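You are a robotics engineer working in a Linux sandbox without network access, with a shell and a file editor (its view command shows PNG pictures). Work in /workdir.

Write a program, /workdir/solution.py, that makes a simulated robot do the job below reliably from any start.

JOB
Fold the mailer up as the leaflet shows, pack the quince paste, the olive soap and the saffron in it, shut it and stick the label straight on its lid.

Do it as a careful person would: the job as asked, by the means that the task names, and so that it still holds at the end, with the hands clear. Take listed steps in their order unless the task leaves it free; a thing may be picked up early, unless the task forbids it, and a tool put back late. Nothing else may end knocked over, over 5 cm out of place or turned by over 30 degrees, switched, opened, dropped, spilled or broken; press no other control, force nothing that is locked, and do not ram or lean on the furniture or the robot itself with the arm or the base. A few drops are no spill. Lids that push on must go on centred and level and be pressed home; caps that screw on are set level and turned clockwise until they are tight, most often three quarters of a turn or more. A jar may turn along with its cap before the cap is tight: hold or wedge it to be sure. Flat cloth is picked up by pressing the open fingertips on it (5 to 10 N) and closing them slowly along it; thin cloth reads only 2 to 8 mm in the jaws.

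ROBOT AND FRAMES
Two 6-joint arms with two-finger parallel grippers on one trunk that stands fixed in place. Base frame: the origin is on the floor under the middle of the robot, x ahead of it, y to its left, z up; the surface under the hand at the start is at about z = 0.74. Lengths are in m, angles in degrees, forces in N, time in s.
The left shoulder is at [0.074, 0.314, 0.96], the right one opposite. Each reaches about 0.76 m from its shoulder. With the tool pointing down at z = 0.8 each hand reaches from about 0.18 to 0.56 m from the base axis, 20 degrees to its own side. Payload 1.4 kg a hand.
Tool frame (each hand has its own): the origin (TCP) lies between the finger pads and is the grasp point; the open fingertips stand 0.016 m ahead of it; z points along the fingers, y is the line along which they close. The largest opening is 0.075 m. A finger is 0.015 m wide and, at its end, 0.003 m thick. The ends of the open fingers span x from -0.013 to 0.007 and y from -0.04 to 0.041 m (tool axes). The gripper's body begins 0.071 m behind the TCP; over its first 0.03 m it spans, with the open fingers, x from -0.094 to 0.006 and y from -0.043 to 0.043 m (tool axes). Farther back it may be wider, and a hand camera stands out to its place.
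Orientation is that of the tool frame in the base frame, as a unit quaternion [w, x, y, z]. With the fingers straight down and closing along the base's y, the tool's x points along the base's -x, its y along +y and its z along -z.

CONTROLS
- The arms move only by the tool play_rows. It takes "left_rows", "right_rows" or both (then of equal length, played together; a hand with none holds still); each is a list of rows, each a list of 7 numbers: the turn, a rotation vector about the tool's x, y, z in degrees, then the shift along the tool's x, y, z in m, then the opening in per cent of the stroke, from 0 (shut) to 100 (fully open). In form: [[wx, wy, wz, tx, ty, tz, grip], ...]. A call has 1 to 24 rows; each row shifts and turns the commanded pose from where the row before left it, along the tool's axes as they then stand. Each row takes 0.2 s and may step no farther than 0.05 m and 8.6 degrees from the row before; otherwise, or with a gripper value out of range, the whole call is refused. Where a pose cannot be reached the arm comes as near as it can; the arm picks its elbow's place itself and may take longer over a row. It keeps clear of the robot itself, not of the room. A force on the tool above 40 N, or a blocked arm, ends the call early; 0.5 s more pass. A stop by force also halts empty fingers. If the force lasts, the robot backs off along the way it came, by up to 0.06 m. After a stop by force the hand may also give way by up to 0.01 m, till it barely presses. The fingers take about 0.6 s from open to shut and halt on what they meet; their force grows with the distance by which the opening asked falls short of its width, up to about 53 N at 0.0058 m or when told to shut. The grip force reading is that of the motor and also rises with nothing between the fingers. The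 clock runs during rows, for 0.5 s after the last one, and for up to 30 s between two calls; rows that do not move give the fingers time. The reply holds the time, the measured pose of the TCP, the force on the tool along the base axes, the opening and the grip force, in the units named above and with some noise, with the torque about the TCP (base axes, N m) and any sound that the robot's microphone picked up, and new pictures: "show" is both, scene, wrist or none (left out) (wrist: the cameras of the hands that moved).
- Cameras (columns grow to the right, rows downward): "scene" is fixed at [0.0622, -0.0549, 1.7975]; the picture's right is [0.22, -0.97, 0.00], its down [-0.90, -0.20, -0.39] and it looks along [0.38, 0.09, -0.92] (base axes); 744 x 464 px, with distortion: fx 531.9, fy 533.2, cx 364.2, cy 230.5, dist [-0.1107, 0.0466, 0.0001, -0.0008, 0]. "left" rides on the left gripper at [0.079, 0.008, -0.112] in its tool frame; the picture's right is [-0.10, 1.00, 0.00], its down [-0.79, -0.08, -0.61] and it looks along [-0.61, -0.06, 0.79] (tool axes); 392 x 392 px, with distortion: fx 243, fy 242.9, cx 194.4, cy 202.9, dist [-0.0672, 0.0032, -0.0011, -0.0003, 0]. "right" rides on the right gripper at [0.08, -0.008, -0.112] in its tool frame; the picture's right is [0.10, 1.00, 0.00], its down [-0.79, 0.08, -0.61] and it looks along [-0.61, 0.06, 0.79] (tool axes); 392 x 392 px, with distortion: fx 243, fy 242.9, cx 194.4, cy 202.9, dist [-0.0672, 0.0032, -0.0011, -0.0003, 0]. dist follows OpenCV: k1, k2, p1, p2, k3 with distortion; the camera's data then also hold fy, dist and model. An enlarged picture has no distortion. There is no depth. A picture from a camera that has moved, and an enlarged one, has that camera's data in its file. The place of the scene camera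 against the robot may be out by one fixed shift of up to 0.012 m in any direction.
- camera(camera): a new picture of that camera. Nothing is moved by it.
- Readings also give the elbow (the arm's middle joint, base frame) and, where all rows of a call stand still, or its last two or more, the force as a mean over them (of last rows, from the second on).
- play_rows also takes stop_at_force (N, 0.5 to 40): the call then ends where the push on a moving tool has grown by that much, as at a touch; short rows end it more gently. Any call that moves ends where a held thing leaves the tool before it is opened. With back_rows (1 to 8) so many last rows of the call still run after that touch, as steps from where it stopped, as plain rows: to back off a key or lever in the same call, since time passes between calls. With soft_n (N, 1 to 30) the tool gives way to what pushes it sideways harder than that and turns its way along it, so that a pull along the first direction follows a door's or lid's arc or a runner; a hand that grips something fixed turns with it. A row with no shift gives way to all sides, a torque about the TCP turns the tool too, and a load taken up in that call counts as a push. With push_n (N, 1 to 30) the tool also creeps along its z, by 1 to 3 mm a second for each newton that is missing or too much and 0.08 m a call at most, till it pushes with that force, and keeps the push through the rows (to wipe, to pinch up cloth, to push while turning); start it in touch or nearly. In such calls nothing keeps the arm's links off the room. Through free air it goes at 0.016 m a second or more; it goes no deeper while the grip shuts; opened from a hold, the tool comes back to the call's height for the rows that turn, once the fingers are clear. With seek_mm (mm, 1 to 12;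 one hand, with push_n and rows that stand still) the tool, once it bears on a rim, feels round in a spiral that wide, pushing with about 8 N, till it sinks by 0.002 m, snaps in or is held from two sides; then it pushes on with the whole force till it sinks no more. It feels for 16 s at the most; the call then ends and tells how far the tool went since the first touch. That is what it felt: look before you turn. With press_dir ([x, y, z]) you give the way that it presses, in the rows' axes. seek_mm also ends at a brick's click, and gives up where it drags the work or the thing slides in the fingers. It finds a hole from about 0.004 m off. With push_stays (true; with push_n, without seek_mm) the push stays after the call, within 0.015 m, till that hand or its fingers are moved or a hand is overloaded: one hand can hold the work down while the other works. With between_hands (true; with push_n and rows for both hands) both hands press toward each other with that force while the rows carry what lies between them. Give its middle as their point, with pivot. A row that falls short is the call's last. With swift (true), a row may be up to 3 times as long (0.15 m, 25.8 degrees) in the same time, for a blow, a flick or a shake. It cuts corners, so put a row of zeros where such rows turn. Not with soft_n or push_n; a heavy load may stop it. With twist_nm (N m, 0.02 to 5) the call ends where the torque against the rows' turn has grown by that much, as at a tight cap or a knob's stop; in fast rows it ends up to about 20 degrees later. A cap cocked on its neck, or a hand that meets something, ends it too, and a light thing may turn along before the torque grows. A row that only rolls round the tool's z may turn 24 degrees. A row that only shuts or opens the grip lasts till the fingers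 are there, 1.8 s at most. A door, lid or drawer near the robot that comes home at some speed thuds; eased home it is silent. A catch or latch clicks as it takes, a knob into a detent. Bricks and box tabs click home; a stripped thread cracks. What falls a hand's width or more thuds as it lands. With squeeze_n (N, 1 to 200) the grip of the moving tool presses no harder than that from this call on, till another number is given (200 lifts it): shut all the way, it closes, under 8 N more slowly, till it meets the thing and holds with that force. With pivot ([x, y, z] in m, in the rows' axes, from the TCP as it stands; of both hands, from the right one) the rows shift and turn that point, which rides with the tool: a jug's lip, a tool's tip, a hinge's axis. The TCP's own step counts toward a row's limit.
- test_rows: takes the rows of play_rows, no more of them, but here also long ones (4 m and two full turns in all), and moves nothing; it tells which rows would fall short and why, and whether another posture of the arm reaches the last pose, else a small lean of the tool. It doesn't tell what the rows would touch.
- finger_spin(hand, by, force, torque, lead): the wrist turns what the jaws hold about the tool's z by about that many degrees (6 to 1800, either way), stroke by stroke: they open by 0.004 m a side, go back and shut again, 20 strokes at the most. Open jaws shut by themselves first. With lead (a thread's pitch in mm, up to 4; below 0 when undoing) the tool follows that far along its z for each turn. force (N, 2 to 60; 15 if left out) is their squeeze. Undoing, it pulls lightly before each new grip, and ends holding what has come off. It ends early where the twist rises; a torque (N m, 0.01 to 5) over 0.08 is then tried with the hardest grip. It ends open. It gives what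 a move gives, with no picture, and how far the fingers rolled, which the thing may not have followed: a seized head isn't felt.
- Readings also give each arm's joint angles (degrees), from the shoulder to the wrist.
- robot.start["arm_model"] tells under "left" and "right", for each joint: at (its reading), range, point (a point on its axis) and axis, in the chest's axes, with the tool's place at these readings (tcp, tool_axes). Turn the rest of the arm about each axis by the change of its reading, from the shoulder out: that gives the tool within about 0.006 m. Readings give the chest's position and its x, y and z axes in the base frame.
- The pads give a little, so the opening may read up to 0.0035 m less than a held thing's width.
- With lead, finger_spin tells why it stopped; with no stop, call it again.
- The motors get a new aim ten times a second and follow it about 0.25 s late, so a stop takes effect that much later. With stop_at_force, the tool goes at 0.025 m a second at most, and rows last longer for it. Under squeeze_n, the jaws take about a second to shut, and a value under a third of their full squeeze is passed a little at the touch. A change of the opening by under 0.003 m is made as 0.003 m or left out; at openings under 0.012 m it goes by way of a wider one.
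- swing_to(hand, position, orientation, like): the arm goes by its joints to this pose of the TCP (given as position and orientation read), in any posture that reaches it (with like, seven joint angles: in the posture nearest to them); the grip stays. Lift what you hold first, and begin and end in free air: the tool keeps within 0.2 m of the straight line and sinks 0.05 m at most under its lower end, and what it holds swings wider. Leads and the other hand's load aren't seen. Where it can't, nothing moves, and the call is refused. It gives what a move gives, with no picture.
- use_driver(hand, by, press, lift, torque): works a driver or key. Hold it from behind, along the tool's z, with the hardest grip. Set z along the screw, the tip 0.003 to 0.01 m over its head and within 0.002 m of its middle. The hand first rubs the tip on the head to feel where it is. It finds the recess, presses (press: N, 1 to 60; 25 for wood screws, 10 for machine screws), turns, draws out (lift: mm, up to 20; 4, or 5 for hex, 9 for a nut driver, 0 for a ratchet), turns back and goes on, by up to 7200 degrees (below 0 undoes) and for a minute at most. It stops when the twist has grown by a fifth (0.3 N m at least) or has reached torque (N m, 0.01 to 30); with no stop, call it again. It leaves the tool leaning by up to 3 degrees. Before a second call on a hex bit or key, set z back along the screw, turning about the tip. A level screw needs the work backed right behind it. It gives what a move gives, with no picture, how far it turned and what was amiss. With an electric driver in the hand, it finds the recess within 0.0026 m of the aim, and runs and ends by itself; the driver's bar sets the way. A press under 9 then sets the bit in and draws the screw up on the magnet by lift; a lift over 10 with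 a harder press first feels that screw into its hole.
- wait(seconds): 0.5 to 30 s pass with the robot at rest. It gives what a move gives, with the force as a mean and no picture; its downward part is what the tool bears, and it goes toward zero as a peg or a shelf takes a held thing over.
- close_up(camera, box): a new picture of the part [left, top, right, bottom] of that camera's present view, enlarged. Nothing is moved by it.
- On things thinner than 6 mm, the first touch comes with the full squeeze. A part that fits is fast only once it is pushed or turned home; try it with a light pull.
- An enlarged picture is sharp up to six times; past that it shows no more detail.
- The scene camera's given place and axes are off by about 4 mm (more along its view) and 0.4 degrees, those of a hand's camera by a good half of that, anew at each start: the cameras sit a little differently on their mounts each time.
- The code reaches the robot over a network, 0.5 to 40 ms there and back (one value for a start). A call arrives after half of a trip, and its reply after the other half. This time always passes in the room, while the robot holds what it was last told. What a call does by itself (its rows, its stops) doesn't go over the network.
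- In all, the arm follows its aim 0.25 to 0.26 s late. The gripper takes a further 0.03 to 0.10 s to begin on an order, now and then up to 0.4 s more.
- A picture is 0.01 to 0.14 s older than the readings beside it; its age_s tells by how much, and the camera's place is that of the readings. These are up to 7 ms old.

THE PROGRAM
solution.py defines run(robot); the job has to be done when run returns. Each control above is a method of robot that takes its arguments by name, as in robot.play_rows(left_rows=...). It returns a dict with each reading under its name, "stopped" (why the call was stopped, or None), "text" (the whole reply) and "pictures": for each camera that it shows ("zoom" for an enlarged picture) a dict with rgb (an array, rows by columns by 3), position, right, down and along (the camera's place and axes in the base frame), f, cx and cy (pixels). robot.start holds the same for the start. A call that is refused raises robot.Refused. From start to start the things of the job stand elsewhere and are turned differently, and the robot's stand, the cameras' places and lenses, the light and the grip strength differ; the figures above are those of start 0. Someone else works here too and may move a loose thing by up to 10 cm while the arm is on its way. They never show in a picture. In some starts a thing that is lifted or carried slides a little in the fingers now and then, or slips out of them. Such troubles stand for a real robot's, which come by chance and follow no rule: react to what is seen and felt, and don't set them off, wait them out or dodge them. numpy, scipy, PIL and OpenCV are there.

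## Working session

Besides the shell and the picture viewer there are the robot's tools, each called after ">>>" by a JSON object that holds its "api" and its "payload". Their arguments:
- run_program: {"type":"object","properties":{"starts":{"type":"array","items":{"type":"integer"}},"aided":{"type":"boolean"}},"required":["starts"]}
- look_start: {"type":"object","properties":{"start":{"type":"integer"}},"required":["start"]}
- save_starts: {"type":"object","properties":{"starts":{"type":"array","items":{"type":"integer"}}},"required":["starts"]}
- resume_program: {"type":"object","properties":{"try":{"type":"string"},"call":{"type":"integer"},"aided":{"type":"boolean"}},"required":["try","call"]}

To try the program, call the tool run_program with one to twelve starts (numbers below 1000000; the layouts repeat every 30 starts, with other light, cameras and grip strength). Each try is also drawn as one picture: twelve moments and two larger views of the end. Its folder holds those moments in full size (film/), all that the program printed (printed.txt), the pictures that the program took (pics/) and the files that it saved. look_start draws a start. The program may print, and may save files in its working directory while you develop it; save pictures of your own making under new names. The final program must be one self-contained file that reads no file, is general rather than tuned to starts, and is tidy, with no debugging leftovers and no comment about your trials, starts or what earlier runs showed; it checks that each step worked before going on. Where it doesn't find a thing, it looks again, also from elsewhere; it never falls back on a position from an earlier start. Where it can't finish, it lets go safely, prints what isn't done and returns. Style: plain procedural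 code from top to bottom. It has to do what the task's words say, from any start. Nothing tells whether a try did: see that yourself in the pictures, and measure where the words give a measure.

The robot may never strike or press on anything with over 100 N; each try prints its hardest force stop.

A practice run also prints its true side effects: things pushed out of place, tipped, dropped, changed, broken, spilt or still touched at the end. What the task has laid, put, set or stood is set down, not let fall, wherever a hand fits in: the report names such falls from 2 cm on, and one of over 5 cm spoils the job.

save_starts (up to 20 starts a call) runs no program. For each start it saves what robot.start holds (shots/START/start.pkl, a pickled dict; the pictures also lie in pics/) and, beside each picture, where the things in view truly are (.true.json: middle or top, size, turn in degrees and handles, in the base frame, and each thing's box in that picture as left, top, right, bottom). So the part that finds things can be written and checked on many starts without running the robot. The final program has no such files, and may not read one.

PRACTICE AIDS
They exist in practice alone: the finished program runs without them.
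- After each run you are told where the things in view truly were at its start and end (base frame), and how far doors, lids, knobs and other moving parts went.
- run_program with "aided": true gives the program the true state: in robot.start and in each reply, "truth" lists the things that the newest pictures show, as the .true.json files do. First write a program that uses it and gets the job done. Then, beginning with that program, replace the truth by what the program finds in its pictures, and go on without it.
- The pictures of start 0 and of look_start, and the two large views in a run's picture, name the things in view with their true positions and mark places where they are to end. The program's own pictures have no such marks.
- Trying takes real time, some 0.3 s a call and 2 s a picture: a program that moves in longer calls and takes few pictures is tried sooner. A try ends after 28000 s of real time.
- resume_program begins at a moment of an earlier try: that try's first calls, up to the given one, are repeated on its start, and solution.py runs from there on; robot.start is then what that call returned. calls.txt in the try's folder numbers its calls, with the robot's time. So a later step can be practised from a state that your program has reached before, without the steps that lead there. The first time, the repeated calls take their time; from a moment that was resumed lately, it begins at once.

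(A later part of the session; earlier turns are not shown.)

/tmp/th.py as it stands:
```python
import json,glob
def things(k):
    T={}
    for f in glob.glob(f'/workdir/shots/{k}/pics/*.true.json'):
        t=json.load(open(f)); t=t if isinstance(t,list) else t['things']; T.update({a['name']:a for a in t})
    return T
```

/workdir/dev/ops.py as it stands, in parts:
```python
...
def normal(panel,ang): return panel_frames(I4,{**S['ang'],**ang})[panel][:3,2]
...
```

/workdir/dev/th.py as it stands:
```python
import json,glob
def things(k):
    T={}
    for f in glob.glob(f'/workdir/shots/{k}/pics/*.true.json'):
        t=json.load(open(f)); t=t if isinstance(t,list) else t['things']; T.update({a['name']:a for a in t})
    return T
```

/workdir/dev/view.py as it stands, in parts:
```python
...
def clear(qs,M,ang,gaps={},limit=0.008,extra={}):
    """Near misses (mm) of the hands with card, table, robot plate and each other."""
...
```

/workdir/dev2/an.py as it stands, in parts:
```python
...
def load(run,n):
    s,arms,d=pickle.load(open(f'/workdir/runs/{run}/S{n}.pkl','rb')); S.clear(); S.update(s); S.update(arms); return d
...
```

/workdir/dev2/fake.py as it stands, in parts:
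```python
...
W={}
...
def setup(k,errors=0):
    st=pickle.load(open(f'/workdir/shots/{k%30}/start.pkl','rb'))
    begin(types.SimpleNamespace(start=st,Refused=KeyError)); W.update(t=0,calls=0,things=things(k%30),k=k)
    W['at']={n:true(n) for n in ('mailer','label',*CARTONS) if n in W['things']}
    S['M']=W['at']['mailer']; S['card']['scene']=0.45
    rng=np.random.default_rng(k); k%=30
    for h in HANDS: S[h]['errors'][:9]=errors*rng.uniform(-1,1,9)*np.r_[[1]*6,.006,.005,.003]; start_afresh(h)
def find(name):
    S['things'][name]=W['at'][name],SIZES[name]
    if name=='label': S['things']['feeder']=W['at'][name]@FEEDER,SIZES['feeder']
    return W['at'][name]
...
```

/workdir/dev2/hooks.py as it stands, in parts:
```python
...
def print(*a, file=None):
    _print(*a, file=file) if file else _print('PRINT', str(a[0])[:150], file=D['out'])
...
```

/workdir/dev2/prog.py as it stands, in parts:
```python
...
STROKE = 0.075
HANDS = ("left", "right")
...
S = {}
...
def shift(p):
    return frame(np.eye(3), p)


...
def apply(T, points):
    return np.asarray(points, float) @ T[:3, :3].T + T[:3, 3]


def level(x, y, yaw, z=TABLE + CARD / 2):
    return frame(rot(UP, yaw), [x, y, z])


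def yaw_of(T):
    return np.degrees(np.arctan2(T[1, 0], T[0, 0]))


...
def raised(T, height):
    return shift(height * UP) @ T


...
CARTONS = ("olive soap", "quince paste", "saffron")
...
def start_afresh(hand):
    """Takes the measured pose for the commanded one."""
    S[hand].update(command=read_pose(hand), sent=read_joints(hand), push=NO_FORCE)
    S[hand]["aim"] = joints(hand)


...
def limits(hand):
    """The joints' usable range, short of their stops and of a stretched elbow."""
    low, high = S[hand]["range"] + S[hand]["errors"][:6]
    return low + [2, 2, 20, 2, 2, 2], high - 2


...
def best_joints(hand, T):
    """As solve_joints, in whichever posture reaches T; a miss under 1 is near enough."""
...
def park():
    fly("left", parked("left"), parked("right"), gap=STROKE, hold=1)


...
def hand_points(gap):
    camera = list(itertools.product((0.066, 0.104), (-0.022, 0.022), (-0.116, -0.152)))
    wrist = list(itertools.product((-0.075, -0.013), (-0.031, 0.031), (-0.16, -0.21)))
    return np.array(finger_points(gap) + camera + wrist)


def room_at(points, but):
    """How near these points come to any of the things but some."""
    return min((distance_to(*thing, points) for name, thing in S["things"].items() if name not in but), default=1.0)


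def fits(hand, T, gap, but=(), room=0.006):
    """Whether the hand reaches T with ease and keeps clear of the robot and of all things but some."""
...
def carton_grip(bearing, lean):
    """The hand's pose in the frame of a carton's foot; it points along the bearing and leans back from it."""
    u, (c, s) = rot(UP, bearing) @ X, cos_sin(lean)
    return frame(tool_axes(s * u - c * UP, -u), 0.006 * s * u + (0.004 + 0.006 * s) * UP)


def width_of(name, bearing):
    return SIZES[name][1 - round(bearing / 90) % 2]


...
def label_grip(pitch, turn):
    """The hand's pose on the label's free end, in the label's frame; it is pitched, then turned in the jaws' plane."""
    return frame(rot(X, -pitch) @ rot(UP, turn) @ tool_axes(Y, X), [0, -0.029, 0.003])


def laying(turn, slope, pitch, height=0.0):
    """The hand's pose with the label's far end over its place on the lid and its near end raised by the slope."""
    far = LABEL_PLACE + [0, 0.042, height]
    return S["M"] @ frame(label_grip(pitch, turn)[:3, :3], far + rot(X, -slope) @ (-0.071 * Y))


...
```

```bash
cd /workdir; cat > /tmp/l19.py <<'EOF'
import sys; sys.path[:0]=['/workdir/dev2']
from fake import *
for k in (19,49,229):
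    W.clear(); setup(k,3.5); rng=np.random.default_rng(k+7)
    g=level(*rng.uniform(-.012,.012,2),rng.uniform(-1,1),0)
    for h in HANDS: S[h]['errors'][:9]=np.r_[rng.normal(0,1,6)*[.5,.3,.7,2.8,1.3,1.9]+[0,-1.3,1.1,0,0,0],g[:3,3]+rng.normal(0,1,3)*[.013,.007,.0037]]; start_afresh(h)
    for n in W['at']: W['at'][n]=g@W['at'][n]
    S['M']=W['at']['mailer']; park()
    for n in (*CARTONS,'label'): find(n)
    print(k,S['right']['errors'][:9].round(3),{n:(T[:3,3].round(3).tolist(),round(yaw_of(T))) for n,(T,s) in S['things'].items()})
    C=W['at']['saffron']
    for hand in ('right','left'):
      for b in (0,90,180,270):
        for lean in (20,35,45,55,65,75):
          for skew in (0,25,-25):
            T=C@carton_grip(b+skew,lean); gap=min(width_of('saffron',b)+.022,STROKE)
            r=[]
            for h in (0,0.06,0.12):
                q,miss=best_joints(hand,raised(T,h)); lo,hi=limits(hand)
                r.append((round(miss,1),round(min(*(q-lo),*(hi-q))),round(1000*room_at(apply(raised(T,h),hand_points(gap)),['saffron']))))
            if r[0][0]<1.5: print('  ',hand,b,lean,skew,r,best_joints(hand,T)[0].round(),'minz',apply(T,hand_points(gap))[:,2].min().round(3))
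EOF
python3 /tmp/l19.py; ls shots/19/pics
```

```text
19 [ 0.68  -1.188  0.34  -0.209 -0.555 -3.025 -0.027 -0.005 -0.004] {'olive soap': ([0.693, 0.188, 0.74], -27), 'quince paste': ([0.461, 0.391, 0.74], -131), 'saffron': ([0.703, -0.138, 0.74], 50), 'label': ([0.508, -0.307, 0.815], -75), 'feeder': ([0.548, -0.296, 0.74], -75)}
   right 0 35 -25 [(np.float64(1.4), 0, 1), (np.float64(1.5), 0, 27), (np.float64(1.8), 0, 87)] [13. 86. 22. 24. 84. -9.] minz 0.744
   right 0 45 0 [(np.float64(1.1), 0, 0), (np.float64(1.1), 0, 1), (np.float64(1.4), 0, 61)] [  9.  87.  22.  23.  64. -28.] minz 0.744
   right 0 45 -25 [(np.float64(0.4), 0, 0), (np.float64(0.5), 0, 5), (np.float64(0.7), 0, 61)] [12. 86. 22. 24. 81. -9.] minz 0.744
   right 0 55 0 [(np.float64(0.3), 0, 0), (np.float64(0.3), 0, 0), (np.float64(0.5), 0, 34)] [  7.  88.  22.  20.  57. -27.] minz 0.73
   right 0 55 -25 [(np.float64(0.0), 25, 0), (np.float64(0.0), 24, 0), (np.float64(0.0), 17, 35)] [12. 76. 47.  2. 79. -8.] minz 0.73
   right 0 65 0 [(np.float64(0.0), 18, 0), (np.float64(0.0), 20, 0), (np.float64(0.0), 15, 8)] [  6.  83.  40.   0.  51. -22.] minz 0.704
   right 0 65 -25 [(np.float64(0.0), 41, 3), (np.float64(0.0), 43, 0), (np.float64(0.0), 40, 10)] [ 11.  73.  63. -20.  77.  -6.] minz 0.704
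   right 0 75 0 [(np.float64(0.0), 29, 0), (np.float64(0.0), 34, 0), (np.float64(0.0), 34, 0)] [  5.  82.  51. -23.  46. -15.] minz 0.679
   right 0 75 25 [(np.float64(1.3), 0, 8), (np.float64(1.0), 0, 29), (np.float64(1.0), 0, 29)] [  2.  96.  22.  -3.  31. -27.] minz 0.679
   right 0 75 -25 [(np.float64(0.0), 40, 0), (np.float64(0.0), 50, 2), (np.float64(0.0), 53, 2)] [ 11.  74.  71. -40.  76.  -4.] minz 0.679
   right 270 45 25 [(np.float64(0.8), 0, 52), (np.float64(0.9), 0, 74), (np.float64(1.1), 0, 115)] [ 18.  87.  22.  23. 111.  23.] minz 0.744
   right 270 55 0 [(np.float64(1.4), 0, 77), (np.float64(1.3), 0, 87), (np.float64(1.5), 0, 114)] [ 22.  89.  22.  19. 132.  38.] minz 0.73
   right 270 55 25 [(np.float64(0.0), 5, 51), (np.float64(0.0), 2, 66), (np.float64(0.2), 0, 107)] [ 20.  85.  28.  18. 118.  22.] minz 0.73
   right 270 65 0 [(np.float64(0.9), 0, 79), (np.float64(0.8), 0, 85), (np.float64(0.9), 0, 111)] [ 24.  92.  22.  11. 140.  33.] minz 0.704
   right 270 65 25 [(np.float64(0.0), 29, 51), (np.float64(0.0), 31, 59), (np.float64(0.0), 27, 97)] [ 21.  78.  51.  -9. 122.  17.] minz 0.704
   right 270 75 0 [(np.float64(0.6), 0, 80), (np.float64(0.4), 0, 84), (np.float64(0.4), 0, 106)] [ 26.  95.  22.  -2. 147.  25.] minz 0.679
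   right 270 75 25 [(np.float64(0.0), 36, 50), (np.float64(0.0), 42, 53), (np.float64(0.0), 42, 87)] [ 22.  79.  60. -30. 125.  11.] minz 0.679
49 [ 0.01  -1.617  0.156  3.416 -3.12  -2.958  0.    -0.019  0.004] {'olive soap': ([0.692, 0.205, 0.74], -25), 'quince paste': ([0.454, 0.4, 0.74], -129), 'saffron': ([0.712, -0.121, 0.74], 52), 'label': ([0.523, -0.296, 0.815], -73), 'feeder': ([0.562, -0.284, 0.74], -73)}
   right 0 35 -25 [(np.float64(1.1), 0, 1), (np.float64(1.2), 0, 27), (np.float64(1.5), 0, 87)] [16. 86. 22. 27. 84. -8.] minz 0.744
   right 0 45 0 [(np.float64(0.8), 0, 0), (np.float64(0.8), 0, 1), (np.float64(1.0), 0, 61)] [ 12.  87.  22.  26.  64. -28.] minz 0.744
   right 0 45 -25 [(np.float64(0.1), 0, 0), (np.float64(0.2), 0, 5), (np.float64(0.4), 0, 61)] [15. 86. 22. 26. 82. -8.] minz 0.744
   right 0 55 0 [(np.float64(0.0), 1, 0), (np.float64(0.0), 0, 0), (np.float64(0.2), 0, 34)] [ 10.  88.  23.  22.  57. -27.] minz 0.73
   right 0 55 -25 [(np.float64(0.0), 31, 0), (np.float64(0.0), 31, 0), (np.float64(0.0), 26, 35)] [15. 74. 54. -2. 80. -7.] minz 0.73
   right 0 65 0 [(np.float64(0.0), 26, 0), (np.float64(0.0), 29, 0), (np.float64(0.0), 26, 8)] [  9.  80.  48.  -5.  52. -22.] minz 0.704
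   right 0 65 25 [(np.float64(1.2), 0, 32), (np.float64(1.1), 0, 25), (np.float64(1.2), 0, 34)] [  6.  93.  22.  13.  36. -38.] minz 0.704
   right 0 65 -25 [(np.float64(0.0), 43, 3), (np.float64(0.0), 47, 0), (np.float64(0.0), 46, 10)] [ 14.  72.  67. -24.  78.  -5.] minz 0.704
   right 0 75 0 [(np.float64(0.0), 34, 0), (np.float64(0.0), 40, 0), (np.float64(0.0), 40, 0)] [  7.  80.  57. -27.  47. -14.] minz 0.679
   right 0 75 25 [(np.float64(0.9), 0, 8), (np.float64(0.7), 0, 29), (np.float64(0.7), 0, 29)] [  5.  96.  22.  -0.  29. -29.] minz 0.679
   right 0 75 -25 [(np.float64(0.0), 40, 0), (np.float64(0.0), 45, 2), (np.float64(0.0), 53, 2)] [ 14.  74.  74. -43.  77.  -3.] minz 0.679
   right 270 45 25 [(np.float64(0.6), 0, 52), (np.float64(0.6), 0, 74), (np.float64(0.9), 0, 115)] [ 21.  87.  22.  26. 112.  24.] minz 0.744
   right 270 55 0 [(np.float64(1.2), 0, 77), (np.float64(1.2), 0, 87), (np.float64(1.3), 0, 114)] [ 25.  90.  22.  21. 133.  40.] minz 0.73
   right 270 55 25 [(np.float64(0.0), 15, 51), (np.float64(0.0), 14, 66), (np.float64(0.0), 2, 107)] [ 23.  81.  37.  12. 119.  22.] minz 0.73
   right 270 65 0 [(np.float64(0.8), 0, 79), (np.float64(0.7), 0, 85), (np.float64(0.8), 0, 111)] [ 27.  92.  22.  14. 142.  36.] minz 0.704
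   right 270 65 25 [(np.float64(0.0), 33, 51), (np.float64(0.0), 35, 59), (np.float64(0.0), 33, 97)] [ 24.  77.  55. -12. 123.  18.] minz 0.704
   right 270 75 0 [(np.float64(0.5), 0, 80), (np.float64(0.2), 0, 84), (np.float64(0.2), 0, 106)] [ 29.  96.  22.   1. 150.  27.] minz 0.679
   right 270 75 25 [(np.float64(0.0), 36, 50), (np.float64(0.0), 45, 53), (np.float64(0.0), 46, 87)] [ 25.  78.  63. -32. 127.  12.] minz 0.679
229 [ 4.940e-01 -8.130e-01  3.260e-01 -1.938e+00  8.090e-01  4.300e-02
 -8.000e-03 -4.000e-03 -1.000e-03] {'olive soap': ([0.695, 0.211, 0.74], -25), 'quince paste': ([0.457, 0.406, 0.74], -129), 'saffron': ([0.715, -0.115, 0.74], 52), 'label': ([0.525, -0.29, 0.815], -73), 'feeder': ([0.564, -0.278, 0.74], -73)}
   right 0 35 -25 [(np.float64(1.4), 0, 1), (np.float64(1.5), 0, 27), (np.float64(1.7), 0, 87)] [15. 86. 22. 25. 84. -9.] minz 0.744
   right 0 45 0 [(np.float64(1.0), 0, 0), (np.float64(1.1), 0, 1), (np.float64(1.3), 0, 61)] [ 11.  87.  22.  23.  64. -28.] minz 0.744
   right 0 45 -25 [(np.float64(0.3), 0, 0), (np.float64(0.4), 0, 5), (np.float64(0.7), 0, 61)] [14. 86. 22. 24. 81. -9.] minz 0.744
   right 0 55 0 [(np.float64(0.2), 0, 0), (np.float64(0.3), 0, 0), (np.float64(0.5), 0, 34)] [  9.  88.  22.  20.  57. -27.] minz 0.73
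   right 0 55 -25 [(np.float64(0.0), 26, 0), (np.float64(0.0), 26, 0), (np.float64(0.0), 19, 35)] [14. 76. 48.  1. 79. -8.] minz 0.73
   right 0 65 0 [(np.float64(0.0), 19, 0), (np.float64(0.0), 22, 0), (np.float64(0.0), 17, 8)] [  8.  82.  42.  -1.  51. -22.] minz 0.704
   right 0 65 -25 [(np.float64(0.0), 41, 3), (np.float64(0.0), 43, 0), (np.float64(0.0), 41, 10)] [ 13.  73.  64. -21.  78.  -6.] minz 0.704
   right 0 75 0 [(np.float64(0.0), 30, 0), (np.float64(0.0), 35, 0), (np.float64(0.0), 35, 0)] [  6.  82.  52. -23.  47. -15.] minz 0.679
   right 0 75 25 [(np.float64(1.2), 0, 8), (np.float64(1.0), 0, 29), (np.float64(1.0), 0, 29)] [  4.  96.  22.  -3.  31. -28.] minz 0.679
   right 0 75 -25 [(np.float64(0.0), 41, 0), (np.float64(0.0), 50, 2), (np.float64(0.0), 53, 2)] [ 13.  75.  71. -40.  76.  -4.] minz 0.679
   right 270 45 25 [(np.float64(0.8), 0, 52), (np.float64(0.8), 0, 74), (np.float64(1.1), 0, 115)] [ 20.  87.  22.  24. 111.  23.] minz 0.744
   right 270 55 0 [(np.float64(1.3), 0, 77), (np.float64(1.3), 0, 87), (np.float64(1.5), 0, 114)] [ 24.  90.  22.  19. 132.  39.] minz 0.73
   right 270 55 25 [(np.float64(0.0), 7, 51), (np.float64(0.0), 5, 66), (np.float64(0.2), 0, 107)] [ 22.  85.  29.  16. 118.  22.] minz 0.73
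   right 270 65 0 [(np.float64(0.9), 0, 79), (np.float64(0.8), 0, 85), (np.float64(0.9), 0, 111)] [ 26.  92.  22.  11. 140.  34.] minz 0.704
   right 270 65 25 [(np.float64(0.0), 29, 51), (np.float64(0.0), 31, 59), (np.float64(0.0), 28, 97)] [ 23.  78.  52. -10. 122.  17.] minz 0.704
   right 270 75 0 [(np.float64(0.6), 0, 80), (np.float64(0.4), 0, 84), (np.float64(0.4), 0, 106)] [ 28.  96.  22.  -2. 148.  25.] minz 0.679
   right 270 75 25 [(np.float64(0.0), 36, 50), (np.float64(0.0), 42, 53), (np.float64(0.0), 43, 87)] [ 24.  79.  60. -30. 126.  11.] minz 0.679
000_left.json
000_left.png
000_left.true.json
000_right.json
000_right.png
000_right.true.json
000_scene.json
000_scene.png
000_scene.true.json
```

```bash
cd /workdir; cat dev2/hooks.py | head -120; ls -d runs/*start49 runs/*start79 runs/*start19 runs/*start109 2>/dev/null; head -40 runs/105_start79/log.txt | cut -c1-200
```

```text
# ================= development hooks
import re as _re, sys as _sys, pickle as _pk, traceback as _tb, time as _time, functools as _ft
D = dict(mis=-1, n=0, truth={}, gauge=np.eye(4), log=[], shots=[], cheat=False, depth=0, fresh=[])
_NAMES = {"front wall": "front", "back wall": "back", "lid": "lid", "tuck flap": "tuck"}
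for _s in HANDS:
    for _a, _b in (("front ear", "front ear"), ("back ear", "back ear"), ("lid wing", "wing"), ("outer wall", "outer"), ("wall top", "top"), ("inner wall", "inner")):
        _NAMES[f"{_s} {_a}"] = f"{_s} {_b}"
def _short(k): return ''.join(w[0] for w in k.split()).upper() if ' ' in k else k[:2]
def say(*a): print(*a, file=D['out'])
def true_angles(): return {_NAMES[k[7:]]: t["now"] for k, t in D["truth"].items() if "now" in t and k[7:] in _NAMES}
def true_pose(name="mailer"):
    t = D["truth"].get(name)
    if t is None: return None
    z = TABLE + CARD / 2 if name == "mailer" else t["centre"][2] - t["size"][2] / 2
    return D["gauge"] @ level(*t["centre"][:2], t["yaw"], z)
def fmt(T): return 'None' if T is None else f"({T[0,3]*1000:.0f},{T[1,3]*1000:.0f},{yaw_of(T):.1f})"
def off(A, B):
    if A is None or B is None: return '-'
    E = np.linalg.inv(B) @ A
    return f"[{E[0,3]*1000:.1f},{E[1,3]*1000:.1f},{yaw_of(E):.1f}]"
def state():
    M = true_pose()
    return f"M{fmt(M)} t{D['truth'].get('mailer',{}).get('tilt')} mine{off(S['M'], M)} " + ' '.join(f"{_short(k)}{v:.0f}" for k, v in sorted(true_angles().items()) if abs(v) > 1.5)
_call = call
def call(name, **kw):
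    r = _call(name, **kw)
    D["n"] += 1
    if name == "test_rows":
        if "fall short" in r["text"]: say(f"  ?? {D['n']} {[f.name + ':' + str(f.lineno) for f in _tb.extract_stack()[-5:-2]]} " + _re.sub(r"(, \d+)+ ", "..", r["text"])[:200])
        return r
    if "truth" in r:
        D["truth"].update({t["name"]: t for t in r["truth"]}); D["fresh"] = [t["name"] for t in r["truth"]]
    stack = [f.name for f in _tb.extract_stack() if f.filename == say.__code__.co_filename and f.name not in ('call', 'drive', 'go', 'fly', 'wrapper', 'run', 'experiment', 'steps', '<lambda>', 'traced', 'attempt')]
    line = next((f.lineno for f in _tb.extract_stack()[::-1] if f.name == stack[-1]), 0) if stack else 0
    if "left_position" in r:
        Mi = np.linalg.inv(S["M"]); s = f"{D['n']} {r.get('time_s', 0):.0f}s {stack[-1] if stack else ''}:{line}"
        for h in HANDS:
            if h + "_rows" in kw:
                T, A = pose(h), aimed(h)
                s += f" |{h[0]} p{np.round(apply(Mi, T[:3, 3]) * 1000).astype(int).tolist()} e{np.round(Mi[:3, :3] @ (T[:3, 3] - A[:3, 3]) * 1000).astype(int).tolist()} F{np.round(Mi[:3, :3] @ r[h + '_ft_force']).astype(int).tolist()} g{r[h + '_opening'] * 1000:.0f}" + (f"/{r[h + '_grasp_force']:.0f}" if r[h + '_grasp_force'] > 2 else '')
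        s = s.replace(', ', ',')
        if "truth" in r: s += ' |' + state()
        heard = [l for l in r["text"].splitlines() if "heard" in l.lower()]
        if r.get("stopped") or "out of reach" in r["text"] or heard:
            note = f"  !! {D['n']} {stack[-1] if stack else ''}:{line} {r.get('stopped') or ''} {' '.join(heard)} " + ' '.join(l for l in r['text'].splitlines() if 'out of reach' in l)[:200]
            s += '\n' + note
            if "held thing" not in note: say(note[:260])
        print(s, file=D['calls'])
        D["log"].append(dict(n=D["n"], fn=stack, line=line, q={h: joints(h) for h in HANDS}, aim={h: S[h]["aim"] for h in HANDS}, gap={h: r[h + "_opening"] for h in HANDS},
                             F={h: r[h + "_ft_force"] for h in HANDS}, errors={h: S[h]["errors"] for h in HANDS}, M=S["M"], true=true_pose(), angles=true_angles(), mine=dict(S["angles"])))
    return r
_snapshot = snapshot
def snapshot(camera, box=None):
    pic = _snapshot(camera, box)
    stack = [f.name for f in _tb.extract_stack() if f.filename == say.__code__.co_filename and f.name not in ('wrapper', 'run', 'experiment', 'steps', '<lambda>', 'snapshot')]
    D["shots"].append(dict(n=D["n"], fn=stack, pic={k: (cv2.imencode('.png', v)[1] if k == 'rgb' else v) for k, v in pic.items() if k != 'log'}, truth=dict(D["truth"]), fresh=D["fresh"], gauge=D["gauge"],
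                           M=S["M"], angles=dict(S["angles"]), q={h: joints(h) for h in HANDS}, tip={h: pose(h) for h in HANDS}, gap={h: opening(h) for h in HANDS}, held=S["held"], ask=D.get("ask"),
                           things=dict(S["things"])))
    return pic
def checkpoint():
    _pk.dump(({k: v for k, v in S.items() if k != "robot" and k not in HANDS}, {h: {**S[h], "sightings": S[h]["sightings"] if not S["angles"] else []} for h in HANDS},
              {k: D[k] for k in ("n", "truth", "gauge")}), open(f"S{D['n']}.pkl", "wb"))
def _wrap(name, save):
    f = globals()[name]
    @_ft.wraps(f)
    def wrapper(*a, **kw):
        if save and not __import__('os').path.exists(f"S{D['n']}.pkl"): checkpoint()
        n0, t0 = D["n"], S["reply"].get("time_s", 0)
        args = ','.join(fmt(x) if isinstance(x, np.ndarray) and x.shape == (4, 4) else str(x) for x in a if not callable(x))
        D["depth"] += 1
        try:
            r = f(*a, **kw)
        except Trouble as e:
            say(f"{'.' * D['depth']}{name}({args}) @{n0}-{D['n']} TROUBLE {e} {state()}"); raise
        finally:
            D["depth"] -= 1
        extra = state()
        if name == "find": extra = f"{fmt(r)} off{off(r, true_pose(a[0]))}" + ('' if S["things"][a[0]][1] == SIZES[a[0]] else ' STANDS')
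        if name in ("pick", "shove", "stow"):
            t = D["truth"].get(a[0]); extra = f"{bool(r)} " + (f"{fmt(true_pose(a[0]))} in box{off(true_pose(a[0]), true_pose())} z{t['centre'][2]} t{t['tilt']}" if t else '')
        if name in ("take_label", "lay_label", "press_label"):
            t = D["truth"].get("label"); extra += f" label{off(true_pose('label'), true_pose())} z{t['foot_top_z']} t{t['tilt']}" if t else ''
        if name == "sight": extra = f"{len(S[a[0]]['sightings'])} views miss{np.round(calibrate(a[0]), 1)} err{np.round(S[a[0]]['errors'][:6], 1)} {np.round(S[a[0]]['errors'][6:9] * 1000)}"; args = a[0]
        say(f"{'.' * (D['depth'] + 1)}{name}({args}) @{n0}-{D['n']} {S['reply'].get('time_s', 0):.0f}s {extra}")
        return r
    globals()[name] = wrapper
_find_blank = find_blank
def find_blank():
    r = _find_blank()
    if "mailer" in D["truth"] and not D.get("gauged"):
        D["gauge"] = np.eye(4); D["gauge"] = S["M"] @ np.linalg.inv(true_pose()); D["gauged"] = True
    return r
_see = see
def see(creases={}, **kw):
    D["ask"] = dict(creases)
    n0 = len(D["shots"]); M0 = S["M"]
    if S["held"]: follow(); M0 = S["M"]
    held = S["held"]
    try: _see(creases)
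    finally:
        ta = true_angles()
        say('.' * (D['depth'] + 1) + f"see @{D['n']} {''.join(s['pic']['camera'][0] for s in D['shots'][n0:])} {off(M0, true_pose())}->{off(S['M'], true_pose())} m{D['mis']:.2f} " + ' '.join(f"{'*' * (k in creases)}{_short(k)}{v:.0f}/{ta.get(k, np.nan):.0f}" for k, v in S["angles"].items() if k in creases or abs(v - ta.get(k, v)) > 6))
    if D["cheat"]:
        S["M"] = true_pose(); S["M"] = level(*S["M"][:2, 3], yaw_of(S["M"])); S["held"] = held
        S["angles"].update({k: ta.get(k, v) for k, v in S["angles"].items()})
_mismatch = mismatch
def mismatch(*a):
    D["mis"] = _mismatch(*a); return D["mis"]
for _n in ("sight find shove pick drag break_crease raise_back crease_back push_front_wall pinch carry hand_over push_ear stand_back_wall_up roll_side latch_side "
           "withdraw stow pack push_wing bend_tuck take_over_tuck lower_lid press_lid take_label lay_label press_label").split():
    if _n in globals(): _wrap(_n, _n not in ("find", "sight", "pick"))
def steps(a=0, b=99, cheat=None):
    if cheat is not None: D["cheat"] = cheat
    for k, (step, name) in list(enumerate(STEPS))[a:b]:
        checkpoint(); say(f"== {k} {step.__name__} @{D['n']} {S['reply'].get('time_s', 0):.0f}s real {_time.time() - D['t0']:.0f}s cpu {_time.process_time():.0f}s")
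        def traced():
            try: step()
            except Trouble as e:
                say("FAIL", e, [f"{f.name}:{f.lineno}" for f in _tb.extract_tb(e.__traceback__) if f.name not in ('wrapper', 'traced', 'require')], f"@{D['n']}"); checkpoint()
                scene_of(apply(S["M"], corners([0.4, 0.4, 0.2])), 0); raise
runs/075_start19
runs/076_start19
runs/085_start19
runs/086_start19
runs/094_start19
runs/095_start19
runs/096_start19
runs/102_start49
runs/103_start79
runs/105_start79
== 0 survey @0 0s real 0s cpu 0s
.sight(left) @4-20 23s 3 views miss[1.1 1.1 0.6] err[ 0.3 -1.4  1.4  1.7 -0.5  0.7] [14. -3. -0.]
.sight(right) @20-36 43s 3 views miss[1.  0.9 0.8] err[-0.7 -1.7  1.7  2.9  1.8  0. ] [11.  5. -0.]
== 1 clear_table @36 43s real 38s cpu 3s
.find(label) @36-38 43s (507,-297,-75.1) off[-1.4,-0.3,-0.6]
.find(olive soap) @38-40 43s (688,199,155.1) off[-1.2,0.5,-178.4]
.find(quince paste) @40-48 50s (457,399,50.5) off[-0.6,1.4,-179.0]
.find(saffron) @48-50 50s (701,-128,50.8) off[0.2,-0.5,0.3]
.pick(olive soap,left,180,45,0) @53-69 66s True (685,200,-25.5) in box[-196.8,204.5,77.0] z0.853 t1
.find(olive soap) @81-91 82s (381,493,30.4) off[0.5,0.5,-0.1]
.find(quince paste) @91-101 87s (457,398,48.0) off[-0.5,2.3,178.5]
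.find(saffron) @101-103 87s (701,-128,50.5) off[0.0,-0.2,-0.0]
.pick(quince paste,left,0,20,0) @106-122 101s True (454,398,-130.5) in box[-340.3,-63.1,-28.0] z0.858 t1
.find(olive soap) @134-144 115s (383,494,30.1) off[1.9,0.5,-0.4]
.find(quince paste) @144-146 115s (477,485,84.3) off[4.1,-2.0,179.8]
.find(saffron) @146-148 115s (701,-128,49.9) off[0.1,-0.4,-0.6]
.pick(saffron,right,270,55,15) @151-169 133s True (709,-132,67.5) in box[122.3,300.0,170.0] z0.852 t0
.find(olive soap) @181-191 150s (382,494,30.4) off[1.2,0.4,-0.1]
.find(quince paste) @191-193 150s (477,486,84.3) off[3.4,-1.6,179.8]
.find(saffron) @193-202 156s (386,-209,73.2) off[1.8,4.6,-1.3]
== 2 lay_out @202 156s real 160s cpu 8s
.drag((410,120,-54.5)) @205-215 175s M(422,117,-66.5) t0 mine[67.9,-7.2,-36.0] 
.drag((410,100,-18.7)) @217-227 192s M(416,117,-34.5) t0 mine[5.1,2.7,-32.2] 
.drag((410,100,0.0)) @229-239 209s M(425,117,-11.5) t0 mine[-8.8,-2.2,-23.1] 
.drag((410,100,0.0)) @241-251 225s M(421,107,-4.5) t0 mine[3.7,9.5,-6.3] 
.sight(left) @253-269 243s 6 views miss[1.9 1.1 1.1 1.6 0.8 1.4] err[-0.  -1.   2.1  0.8 -0.7  0.4] [13. -4.  5.]
.sight(right) @269-285 264s 6 views miss[1.5 1.8 1.3 2.  1.7 1.6] err[-0.3 -1.2  1.   3.2  1.8  0.3] [11.  1. -2.]
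== 3 lift_flaps @285 264s real 265s cpu 15s
.break_crease(front,-0.045,0.0643) @285-303 286s M(422,106,-4.5) t0 mine[-0.5,-0.3,0.4] fr25
.see @308 lrs [-0.5,-0.3,0.4]->[-1.0,-1.1,0.6] m0.00 *fr23/25
.break_crease(tuck,0.0,0.0589) @308-326 312s M(422,107,-4.5) t0 mine[-0.9,-2.1,0.6] fr25 tu25
.see @331 lrs [-0.9,-2.1,0.6]->[-0.3,-0.4,0.7] m0.00 *tu23/25
== 4 fold_back_wall @331 315s real 331s cpu 25s
.raise_back() @331-349 342s M(422,108,-4.5) t0 mine[-0.2,-1.4,0.7] ba44 fr25 tu15
.crease_back() @349-376 373s M(422,108,-5.5) t0 mine[-0.2,-1.4,1.7] ba93 fr25 LBE-40 li-12 RBE-40 tu14
.see @381 lrs [-0.2,-1.4,1.7]->[-0.3,-0.9,0.7] m0.05 *ba96/93 *li-17/-12 *tu15/14 *LBE-40/-40 *RBE-60/-40
== 5 fold_front_wall @381 376s real 405s cpu 31s
.push_front_wall() @381-404 411s M(423,108,-5.5) t0 mine[-1.3,-1.0,0.7] ba91 fr85 LBE-40 LFE-13 li-12 RBE-40 RFE-13 tu14
.see @409 lrs [-1.3,-1.0,0.7]->[0.9,-1.1,0.7] m0.05 *fr84/85 RBE-59/-40 RFE-24/-13
== 6 turn_to_robot @409 414s real 450s cpu 36s
```

```bash
cd /workdir; grep -h "pick(saffron" runs/{094_start19,095_start19,096_start19,102_start49,103_start79,105_start79}/log.txt | cut -c1-140; awk '$1>=151 && $1<=171' runs/105_start79/calls_log.txt | cut -c1-120; grep -h "pick(.*,55," runs/1[01]*/log.txt | cut -c1-150; python3 - <<'EOF'
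import pickle
st=pickle.load(open('/workdir/shots/0/start.pkl','rb')); print(st['arm_model']['right']['range'])
EOF
```

```text
.pick(saffron,right,270,55,15) @109-119 110s True (695,-122,62.1) in box[122.7,283.7,164.0] z0.856 t1
.pick(saffron,right,270,55,15) @109-123 114s False (703,-119,52.1) in box[118.1,290.9,154.0] z0.748 t0
.pick(saffron,right,270,55,15) @132-146 135s False (704,-119,52.1) in box[117.9,291.9,154.0] z0.748 t0
.pick(saffron,right,270,55,15) @155-169 156s False (705,-118,53.1) in box[116.7,292.7,155.0] z0.748 t0
.pick(saffron,right,270,55,15) @178-192 177s False (705,-119,53.1) in box[117.7,292.9,155.0] z0.748 t0
.pick(saffron,right,270,55,15) @201-215 198s False (709,-119,62.1) in box[116.8,296.8,164.0] z0.748 t0
.pick(saffron,right,270,55,15) @224-238 219s False (709,-119,62.1) in box[116.8,296.8,164.0] z0.748 t0
.pick(saffron,right,270,55,15) @247-261 240s False (709,-117,62.1) in box[114.9,296.4,164.0] z0.748 t0
.pick(saffron,right,270,55,15) @270-280 256s True (717,-118,80.1) in box[114.2,304.4,-178.0] z0.85 t1
.pick(saffron,right,270,55,15) @179-193 117s False (704,-120,51.1) in box[118.9,292.1,153.0] z0.748 t0
.pick(saffron,right,270,55,15) @202-216 138s False (704,-120,52.1) in box[118.9,292.1,154.0] z0.748 t0
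.pick(saffron,right,270,55,15) @225-235 154s True (700,-120,68.1) in box[119.7,288.2,170.0] z0.853 t1
..pick(saffron,right,270,15) @879-889 844s True (381,-213,77.1) in box[307.1,7.1,170.0] z0.862 t0
.pick(saffron,right,270,55,15) @126-140 126s False (713,-118,51.7) in box[117.9,291.9,154.0] z0.748 t0
.pick(saffron,right,270,55,15) @149-163 146s False (713,-117,52.7) in box[116.9,291.7,155.0] z0.748 t0
.pick(saffron,right,270,55,15) @172-186 166s False (714,-113,55.7) in box[112.8,291.8,158.0] z0.748 t0
.pick(saffron,right,270,55,15) @195-205 181s True (709,-112,70.7) in box[112.9,286.7,173.0] z0.848 t2
..pick(saffron,right,270,15) @867-877 858s True (388,-216,136.7) in box[312.1,75.4,-118.0] z0.864 t1
.pick(saffron,right,270,55,15) @544-572 361s False (701,-129,50.5) in box[121.0,291.5,153.0] z0.748 t0
.pick(saffron,right,270,55,15) @606-626 395s True (700,-128,66.5) in box[121.2,290.6,169.0] z0.85 t1
..pick(saffron,right,270,15) @1558-1578 1291s False (382,-215,75.5) in box[315.8,100.1,-174.0] z0.748 t0
..pick(saffron,right,270,15) @1594-1614 1323s False (382,-221,78.5) in box[321.5,102.1,-171.0] z0.748 t0
..pick(saffron,right,270,15) @1630-1650 1356s False (382,-227,80.5) in box[327.1,104.2,-169.0] z0.748 t0
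..pick(saffron,right,270,15) @1666-1682 1385s True (390,-231,85.5) in box[328.1,113.0,-164.0] z0.863 t1
.pick(saffron,right,270,55,15) @151-169 133s True (709,-132,67.5) in box[122.3,300.0,170.0] z0.852 t0
..pick(saffron,right,270,15) @881-897 853s True (385,-212,74.5) in box[312.0,80.1,-179.0] z0.86 t1
153 121s pick:1231 |r p[121,293,68] e[0,-3,1] F[-1,1,2] g75 |M(442,52,-102.5) t0 mine[-0.0,0.0,-0.0] 
154 123s pause:487 |M(442,52,-102.5) t0 mine[-0.0,0.0,-0.0] 
157 124s pick:1235 |r p[123,301,32] e[0,-1,0] F[1,-1,2] g75 |M(442,52,-102.5) t0 mine[-0.0,0.0,-0.0] 
159 125s pick:1235 |r p[124,302,7] e[1,0,0] F[6,-9,2] g75 |M(442,52,-102.5) t0 mine[-0.0,0.0,-0.0] 
161 126s pick:1235 |r p[122,303,9] e[0,1,1] F[1,-2,2] g75 |M(442,52,-102.5) t0 mine[-0.0,0.0,-0.0] 
163 127s pick:1235 |r p[122,301,7] e[-1,0,0] F[2,-4,1] g75 |M(442,52,-102.5) t0 mine[-0.0,0.0,-0.0] 
165 130s stay:483 |r p[122,301,7] e[-1,-1,-1] F[1,-1,0] g52/5 |M(442,52,-102.5) t0 mine[-0.0,0.0,-0.0] 
167 131s stay:483 |r p[121,301,6] e[-1,-1,-1] F[0,-2,1] g52/5 |M(442,52,-102.5) t0 mine[-0.0,0.0,-0.0] 
169 133s pick:1240 |r p[123,301,113] e[1,-1,-5] F[0,0,-3] g52/6 |M(442,52,-102.5) t0 mine[-0.0,0.0,-0.0] 
171 137s set_aside:1284 |r p[270,2,119] e[0,1,2] F[-3,1,-3] g52/6 |M(442,52,-102.5) t0 mine[-0.0,0.0,-0.0] 
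.pick(olive soap,left,180,55,0) @64-74 72s True (732,126,-26.3) in box[-124.5,258.8,76.0] z0.844 t2
.pick(saffron,right,270,55,15) @126-140 126s False (713,-118,51.7) in box[117.9,291.9,154.0] z0.748 t0
.pick(saffron,right,270,55,15) @149-163 146s False (713,-117,52.7) in box[116.9,291.7,155.0] z0.748 t0
.pick(saffron,right,270,55,15) @172-186 166s False (714,-113,55.7) in box[112.8,291.8,158.0] z0.748 t0
.pick(saffron,right,270,55,15) @195-205 181s True (709,-112,70.7) in box[112.9,286.7,173.0] z0.848 t2
.pick(saffron,right,270,55,25) @295-325 222s False (618,-161,13.0) in box[198.0,188.0,103.0] z0.748 t0
.pick(saffron,right,270,55,25) @334-362 250s False (615,-164,15.0) in box[201.0,185.0,105.0] z0.748 t0
.pick(saffron,right,270,55,25) @371-399 279s False (613,-166,15.0) in box[203.0,183.0,105.0] z0.748 t0
.pick(saffron,right,270,55,25) @408-438 308s False (609,-170,17.0) in box[207.0,179.0,107.0] z0.748 t0
.pick(saffron,right,270,55,15) @544-572 361s False (701,-129,50.5) in box[121.0,291.5,153.0] z0.748 t0
.pick(saffron,right,270,55,15) @606-626 395s True (700,-128,66.5) in box[121.2,290.6,169.0] z0.85 t1
.pick(olive soap,left,180,55,0) @52-68 65s True (696,322,130.7) in box[-283.9,135.9,-121.0] z0.857 t1
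.pick(saffron,right,270,55,15) @151-169 133s True (709,-132,67.5) in box[122.3,300.0,170.0] z0.852 t0
[[-148.0, 173.0], [-88.0, 118.0], [0.0, 0.0], [2.0, 175.0], [-88.0, 88.0], [2.0, 178.0], [-118.0, 118.0]]
```

```bash
cd /workdir; cat > /tmp/l22.py <<'EOF'
import sys; sys.path[:0]=['/workdir/dev2']
from fake import *
for k in (112,172,22):
    W.clear(); setup(k,3.5); rng=np.random.default_rng(k+7)
    g=level(*rng.uniform(-.012,.012,2),rng.uniform(-1,1),0)
    for h in HANDS: S[h]['errors'][:9]=np.r_[rng.normal(0,1,6)*[.5,.3,.7,2.8,1.3,1.9]+[0,-1.3,1.1,0,0,0],g[:3,3]+rng.normal(0,1,3)*[.013,.007,.0037]]; start_afresh(h)
    for n in W['at']: W['at'][n]=g@W['at'][n]
    S['M']=level(0.41,0.10,-90); park()
    L=find('label')
    print(k,S['right']['errors'][:9].round(3),L[:3,3].round(3),yaw_of(L))
    for turn in (-25,-15,0,15,25):
        print('  lay',turn,[round(float(best_joints('right',T)[1]),1) for T in (laying(turn,30,30,0.05),laying(turn,30,30,0.015),laying(turn,20,26),laying(turn,8,26),laying(turn,30,40,0.05),laying(turn,30,40,0.015),laying(turn,8,36))],best_joints('right',laying(turn,30,30,0.05))[0].round())
        for pitch in (15,20,30,40,50):
            way=[L@shift([0,-b,u])@label_grip(pitch,turn) for b,u in ((0.02, 0.1), (0.03, 0.03), (0, 0), (0, 0.11))]
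            print('     ',pitch,[round(float(best_joints('right',T)[1]),1) for T in way],best_joints('right',way[2])[0].round(),fits('right',way[2],0.03,but=['label','feeder']))
EOF
python3 /tmp/l22.py; grep -h "take_label\|lay_label" runs/*start{22,52,82,112,202}/log.txt 2>/dev/null| cut -c1-60
```

```text
112 [-4.140e-01 -1.398e+00  1.330e-01 -2.336e+00  5.000e-02 -1.394e+00
 -2.000e-03 -5.000e-03  3.000e-03] [ 0.63  -0.171  0.815] -105.36196497832957
  lay -25 [0.6, 0.5, 0.4, 0.4, 0.8, 0.7, 0.5] [ 68.  77.  22.  82. 153. -10.]
      15 [0.0, 0.0, 0.0, 0.0] [ 34.  70.  70.  -7. 160. -56.] True
      20 [0.0, 0.0, 0.0, 0.0] [ 33.  69.  65.   7. 157. -49.] True
      30 [0.0, 0.0, 0.0, 0.0] [ 32.  71.  54.  30. 150. -42.] True
      40 [0.0, 0.0, 0.0, 0.2] [ 31.  77.  36.  51. 143. -40.] True
      50 [0.4, 0.0, 0.3, 0.7] [ 30.  81.  22.  64. 135. -42.] False
  lay -15 [0.0, 0.0, 0.0, 0.0, 0.0, 0.0, 0.0] [ 68.  62.  50.  60. 151. -18.]
      15 [0.0, 0.0, 0.0, 0.0] [ 33.  63.  86. -29. 150. -67.] True
      20 [0.0, 0.0, 0.0, 0.0] [ 33.  61.  84. -17. 148. -61.] True
      30 [0.0, 0.0, 0.0, 0.0] [ 32.  60.  77.   5. 142. -53.] True
      40 [0.0, 0.0, 0.0, 0.0] [ 30.  61.  66.  25. 135. -49.] True
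      50 [0.0, 0.0, 0.0, 0.0] [ 29.  66.  51.  44. 128. -47.] True
  lay 0 [0.0, 0.0, 0.0, 0.0, 0.0, 0.0, 0.0] [ 68.  43.  87.  17. 143. -39.]
      15 [0.0, 0.0, 0.0, 0.0] [ 31.  58. 103. -49. 134. -75.] True
      20 [0.0, 0.0, 0.0, 0.0] [ 30.  54. 102. -39. 132. -71.] True
      30 [0.0, 0.0, 0.0, 0.0] [ 29.  50.  97. -18. 127. -64.] True
      40 [0.0, 0.0, 0.0, 0.0] [ 28.  49.  89.   1. 122. -59.] True
      50 [0.0, 0.0, 0.0, 0.0] [ 26.  51.  78.  19. 115. -56.] True
  lay 15 [0.0, 0.0, 0.0, 0.0, 0.0, 0.0, 0.0] [ 66.  32. 109. -11. 131. -53.]
      15 [0.0, 0.0, 0.0, 0.0] [ 27.  54. 114. -63. 116. -79.] True
      20 [0.0, 0.0, 0.0, 0.0] [ 26.  51. 114. -53. 114. -76.] True
      30 [0.0, 0.0, 0.0, 0.0] [ 25.  45. 110. -34. 110. -70.] True
      40 [0.0, 0.0, 0.0, 0.0] [ 23.  42. 104. -16. 105. -65.] True
      50 [0.0, 0.0, 0.0, 0.0] [ 22.  43.  94.   2. 100. -62.] True
  lay 25 [0.0, 0.0, 0.0, 0.0, 0.0, 0.0, 0.0] [ 64.  28. 119. -25. 121. -58.]
      15 [0.0, 0.0, 0.0, 0.0] [ 23.  53. 119. -69. 102. -81.] True
      20 [0.0, 0.0, 0.0, 0.0] [ 22.  49. 119. -60. 101. -78.] True
      30 [0.0, 0.0, 0.0, 0.0] [ 21.  43. 116. -42.  97. -73.] True
      40 [0.0, 0.0, 0.0, 0.0] [ 20.  40. 110. -25.  93. -68.] True
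      50 [0.0, 0.0, 0.0, 0.0] [ 18.  40. 101.  -7.  88. -65.] True
172 [ 0.696 -1.13   1.615 -0.939  0.074  0.802  0.002  0.003  0.006] [ 0.63  -0.162  0.815] -105.07771082538812
  lay -25 [1.4, 0.4, 0.3, 0.3, 0.6, 0.5, 0.4] [ 69.  78.  24.  85. 157.  -7.]
      15 [0.0, 0.0, 0.0, 0.0] [ 34.  69.  72.  -8. 160. -56.] True
      20 [0.0, 0.0, 0.0, 0.0] [ 34.  69.  67.   6. 157. -49.] True
      30 [0.0, 0.0, 0.0, 0.0] [ 33.  70.  57.  28. 150. -42.] True
      40 [0.0, 0.0, 0.0, 0.1] [ 32.  75.  41.  48. 143. -40.] True
      50 [0.3, 0.0, 0.2, 0.6] [ 30.  81.  24.  64. 135. -41.] False
  lay -15 [0.0, 0.0, 0.0, 0.0, 0.0, 0.0, 0.0] [ 68.  60.  56.  57. 151. -18.]
      15 [0.0, 0.0, 0.0, 0.0] [ 33.  63.  88. -31. 150. -67.] True
      20 [0.0, 0.0, 0.0, 0.0] [ 33.  61.  86. -18. 148. -61.] True
      30 [0.0, 0.0, 0.0, 0.0] [ 32.  59.  79.   4. 142. -53.] True
      40 [0.0, 0.0, 0.0, 0.0] [ 31.  60.  68.  23. 135. -49.] True
      50 [0.0, 0.0, 0.0, 0.0] [ 29.  65.  54.  42. 128. -47.] True
  lay 0 [0.0, 0.0, 0.0, 0.0, 0.0, 0.0, 0.0] [ 68.  41.  91.  15. 143. -39.]
      15 [0.0, 0.0, 0.0, 0.0] [ 31.  58. 104. -51. 134. -75.] True
      20 [0.0, 0.0, 0.0, 0.0] [ 31.  54. 103. -40. 132. -71.] True
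      30 [0.0, 0.0, 0.0, 0.0] [ 29.  50.  99. -20. 127. -64.] True
      40 [0.0, 0.0, 0.0, 0.0] [ 28.  49.  91.  -1. 122. -59.] True
      50 [0.0, 0.0, 0.0, 0.0] [ 26.  50.  80.  17. 115. -56.] True
  lay 15 [0.0, 0.0, 0.0, 0.0, 0.0, 0.0, 0.0] [ 66.  31. 111. -13. 131. -52.]
      15 [0.0, 0.0, 0.0, 0.0] [ 27.  55. 115. -64. 116. -79.] True
      20 [0.0, 0.0, 0.0, 0.0] [ 26.  51. 115. -55. 114. -76.] True
      30 [0.0, 0.0, 0.0, 0.0] [ 25.  45. 112. -36. 110. -70.] True
      40 [0.0, 0.0, 0.0, 0.0] [ 24.  42. 105. -17. 105. -65.] True
      50 [0.0, 0.0, 0.0, 0.0] [ 22.  42.  96.   0. 100. -62.] True
  lay 25 [0.0, 0.0, 0.0, 0.0, 0.0, 0.0, 0.0] [ 64.  27. 121. -27. 121. -58.]
      15 [0.0, 0.0, 0.0, 0.0] [ 23.  54. 120. -70. 102. -81.] True
      20 [0.0, 0.0, 0.0, 0.0] [ 23.  50. 120. -62. 101. -78.] True
      30 [0.0, 0.0, 0.0, 0.0] [ 21.  44. 117. -44.  97. -73.] True
      40 [0.0, 0.0, 0.0, 0.0] [ 20.  40. 112. -26.  93. -68.] True
      50 [0.0, 0.0, 0.0, 0.0] [ 18.  40. 103.  -9.  88. -65.] True
22 [-0.835 -1.97   1.142 -2.325 -0.982 -1.103 -0.005  0.004  0.003] [ 0.606 -0.182  0.815] -105.96153194063459
  lay -25 [0.4, 0.4, 0.3, 0.3, 1.3, 0.5, 0.4] [ 68.  77.  23.  83. 153.  -9.]
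      15 [0.0, 0.0, 0.0, 0.0] [ 33.  65.  81. -13. 160. -56.] True
      20 [0.0, 0.0, 0.0, 0.0] [ 33.  64.  77.   1. 157. -50.] True
      30 [0.0, 0.0, 0.0, 0.0] [ 32.  64.  68.  23. 150. -42.] True
      40 [0.0, 0.0, 0.0, 0.0] [ 31.  66.  57.  40. 143. -40.] True
      50 [0.0, 0.0, 0.0, 0.2] [ 29.  72.  40.  59. 135. -39.] True
  lay -15 [0.0, 0.0, 0.0, 0.0, 0.0, 0.0, 0.0] [ 68.  59.  55.  56. 151. -19.]
      15 [0.0, 0.0, 0.0, 0.0] [ 32.  59.  96. -35. 150. -67.] True
      20 [0.0, 0.0, 0.0, 0.0] [ 32.  57.  94. -22. 148. -61.] True
      30 [0.0, 0.0, 0.0, 0.0] [ 31.  55.  87.  -0. 142. -54.] True
      40 [0.0, 0.0, 0.0, 0.0] [ 30.  55.  78.  19. 135. -49.] True
      50 [0.0, 0.0, 0.0, 0.0] [ 28.  58.  66.  36. 128. -48.] True
  lay 0 [0.0, 0.0, 0.0, 0.0, 0.0, 0.0, 0.0] [ 67.  41.  90.  15. 143. -40.]
      15 [0.0, 0.0, 0.0, 0.0] [ 30.  55. 111. -54. 134. -75.] True
      20 [0.0, 0.0, 0.0, 0.0] [ 30.  51. 110. -44. 132. -71.] True
      30 [0.0, 0.0, 0.0, 0.0] [ 28.  46. 106. -23. 127. -64.] True
      40 [0.0, 0.0, 0.0, 0.0] [ 27.  44.  98.  -4. 121. -59.] True
      50 [0.0, 0.0, 0.0, 0.0] [ 25.  45.  88.  14. 115. -57.] True
  lay 15 [0.0, 0.0, 0.0, 0.0, 0.0, 0.0, 0.0] [ 65.  31. 111. -12. 131. -53.]
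      15 [0.0, 0.0, 0.0, 0.0] [ 26.  52. 122. -68. 115. -79.] True
      20 [0.0, 0.0, 0.0, 0.0] [ 25.  48. 121. -58. 114. -76.] True
      30 [0.0, 0.0, 0.0, 0.0] [ 24.  42. 118. -39. 110. -70.] True
      40 [0.0, 0.0, 0.0, 0.0] [ 22.  38. 112. -20. 105. -66.] True
      50 [0.0, 0.0, 0.0, 0.0] [ 20.  38. 103.  -2.  99. -63.] True
  lay 25 [0.0, 0.0, 0.0, 0.0, 0.0, 0.0, 0.0] [ 63.  27. 121. -26. 120. -59.]
      15 [0.0, 0.0, 0.0, 0.0] [ 21.  51. 126. -74. 101. -81.] True
      20 [0.0, 0.0, 0.0, 0.0] [ 21.  47. 126. -65. 100. -78.] True
      30 [0.0, 0.0, 0.0, 0.0] [ 20.  40. 123. -47.  97. -73.] True
      40 [0.0, 0.0, 0.0, 0.0] [ 18.  36. 118. -28.  92. -69.] True
      50 [0.0, 0.0, 0.0, 0.0] [ 16.  36. 109. -11.  87. -66.] True
.take_label() @1032-1047 1083s M(408,100,-88.7) t0 mine[-0.2
.lay_label(0) @1047-1068 1106s M(407,100,-88.7) t0 mine[-0.1
```

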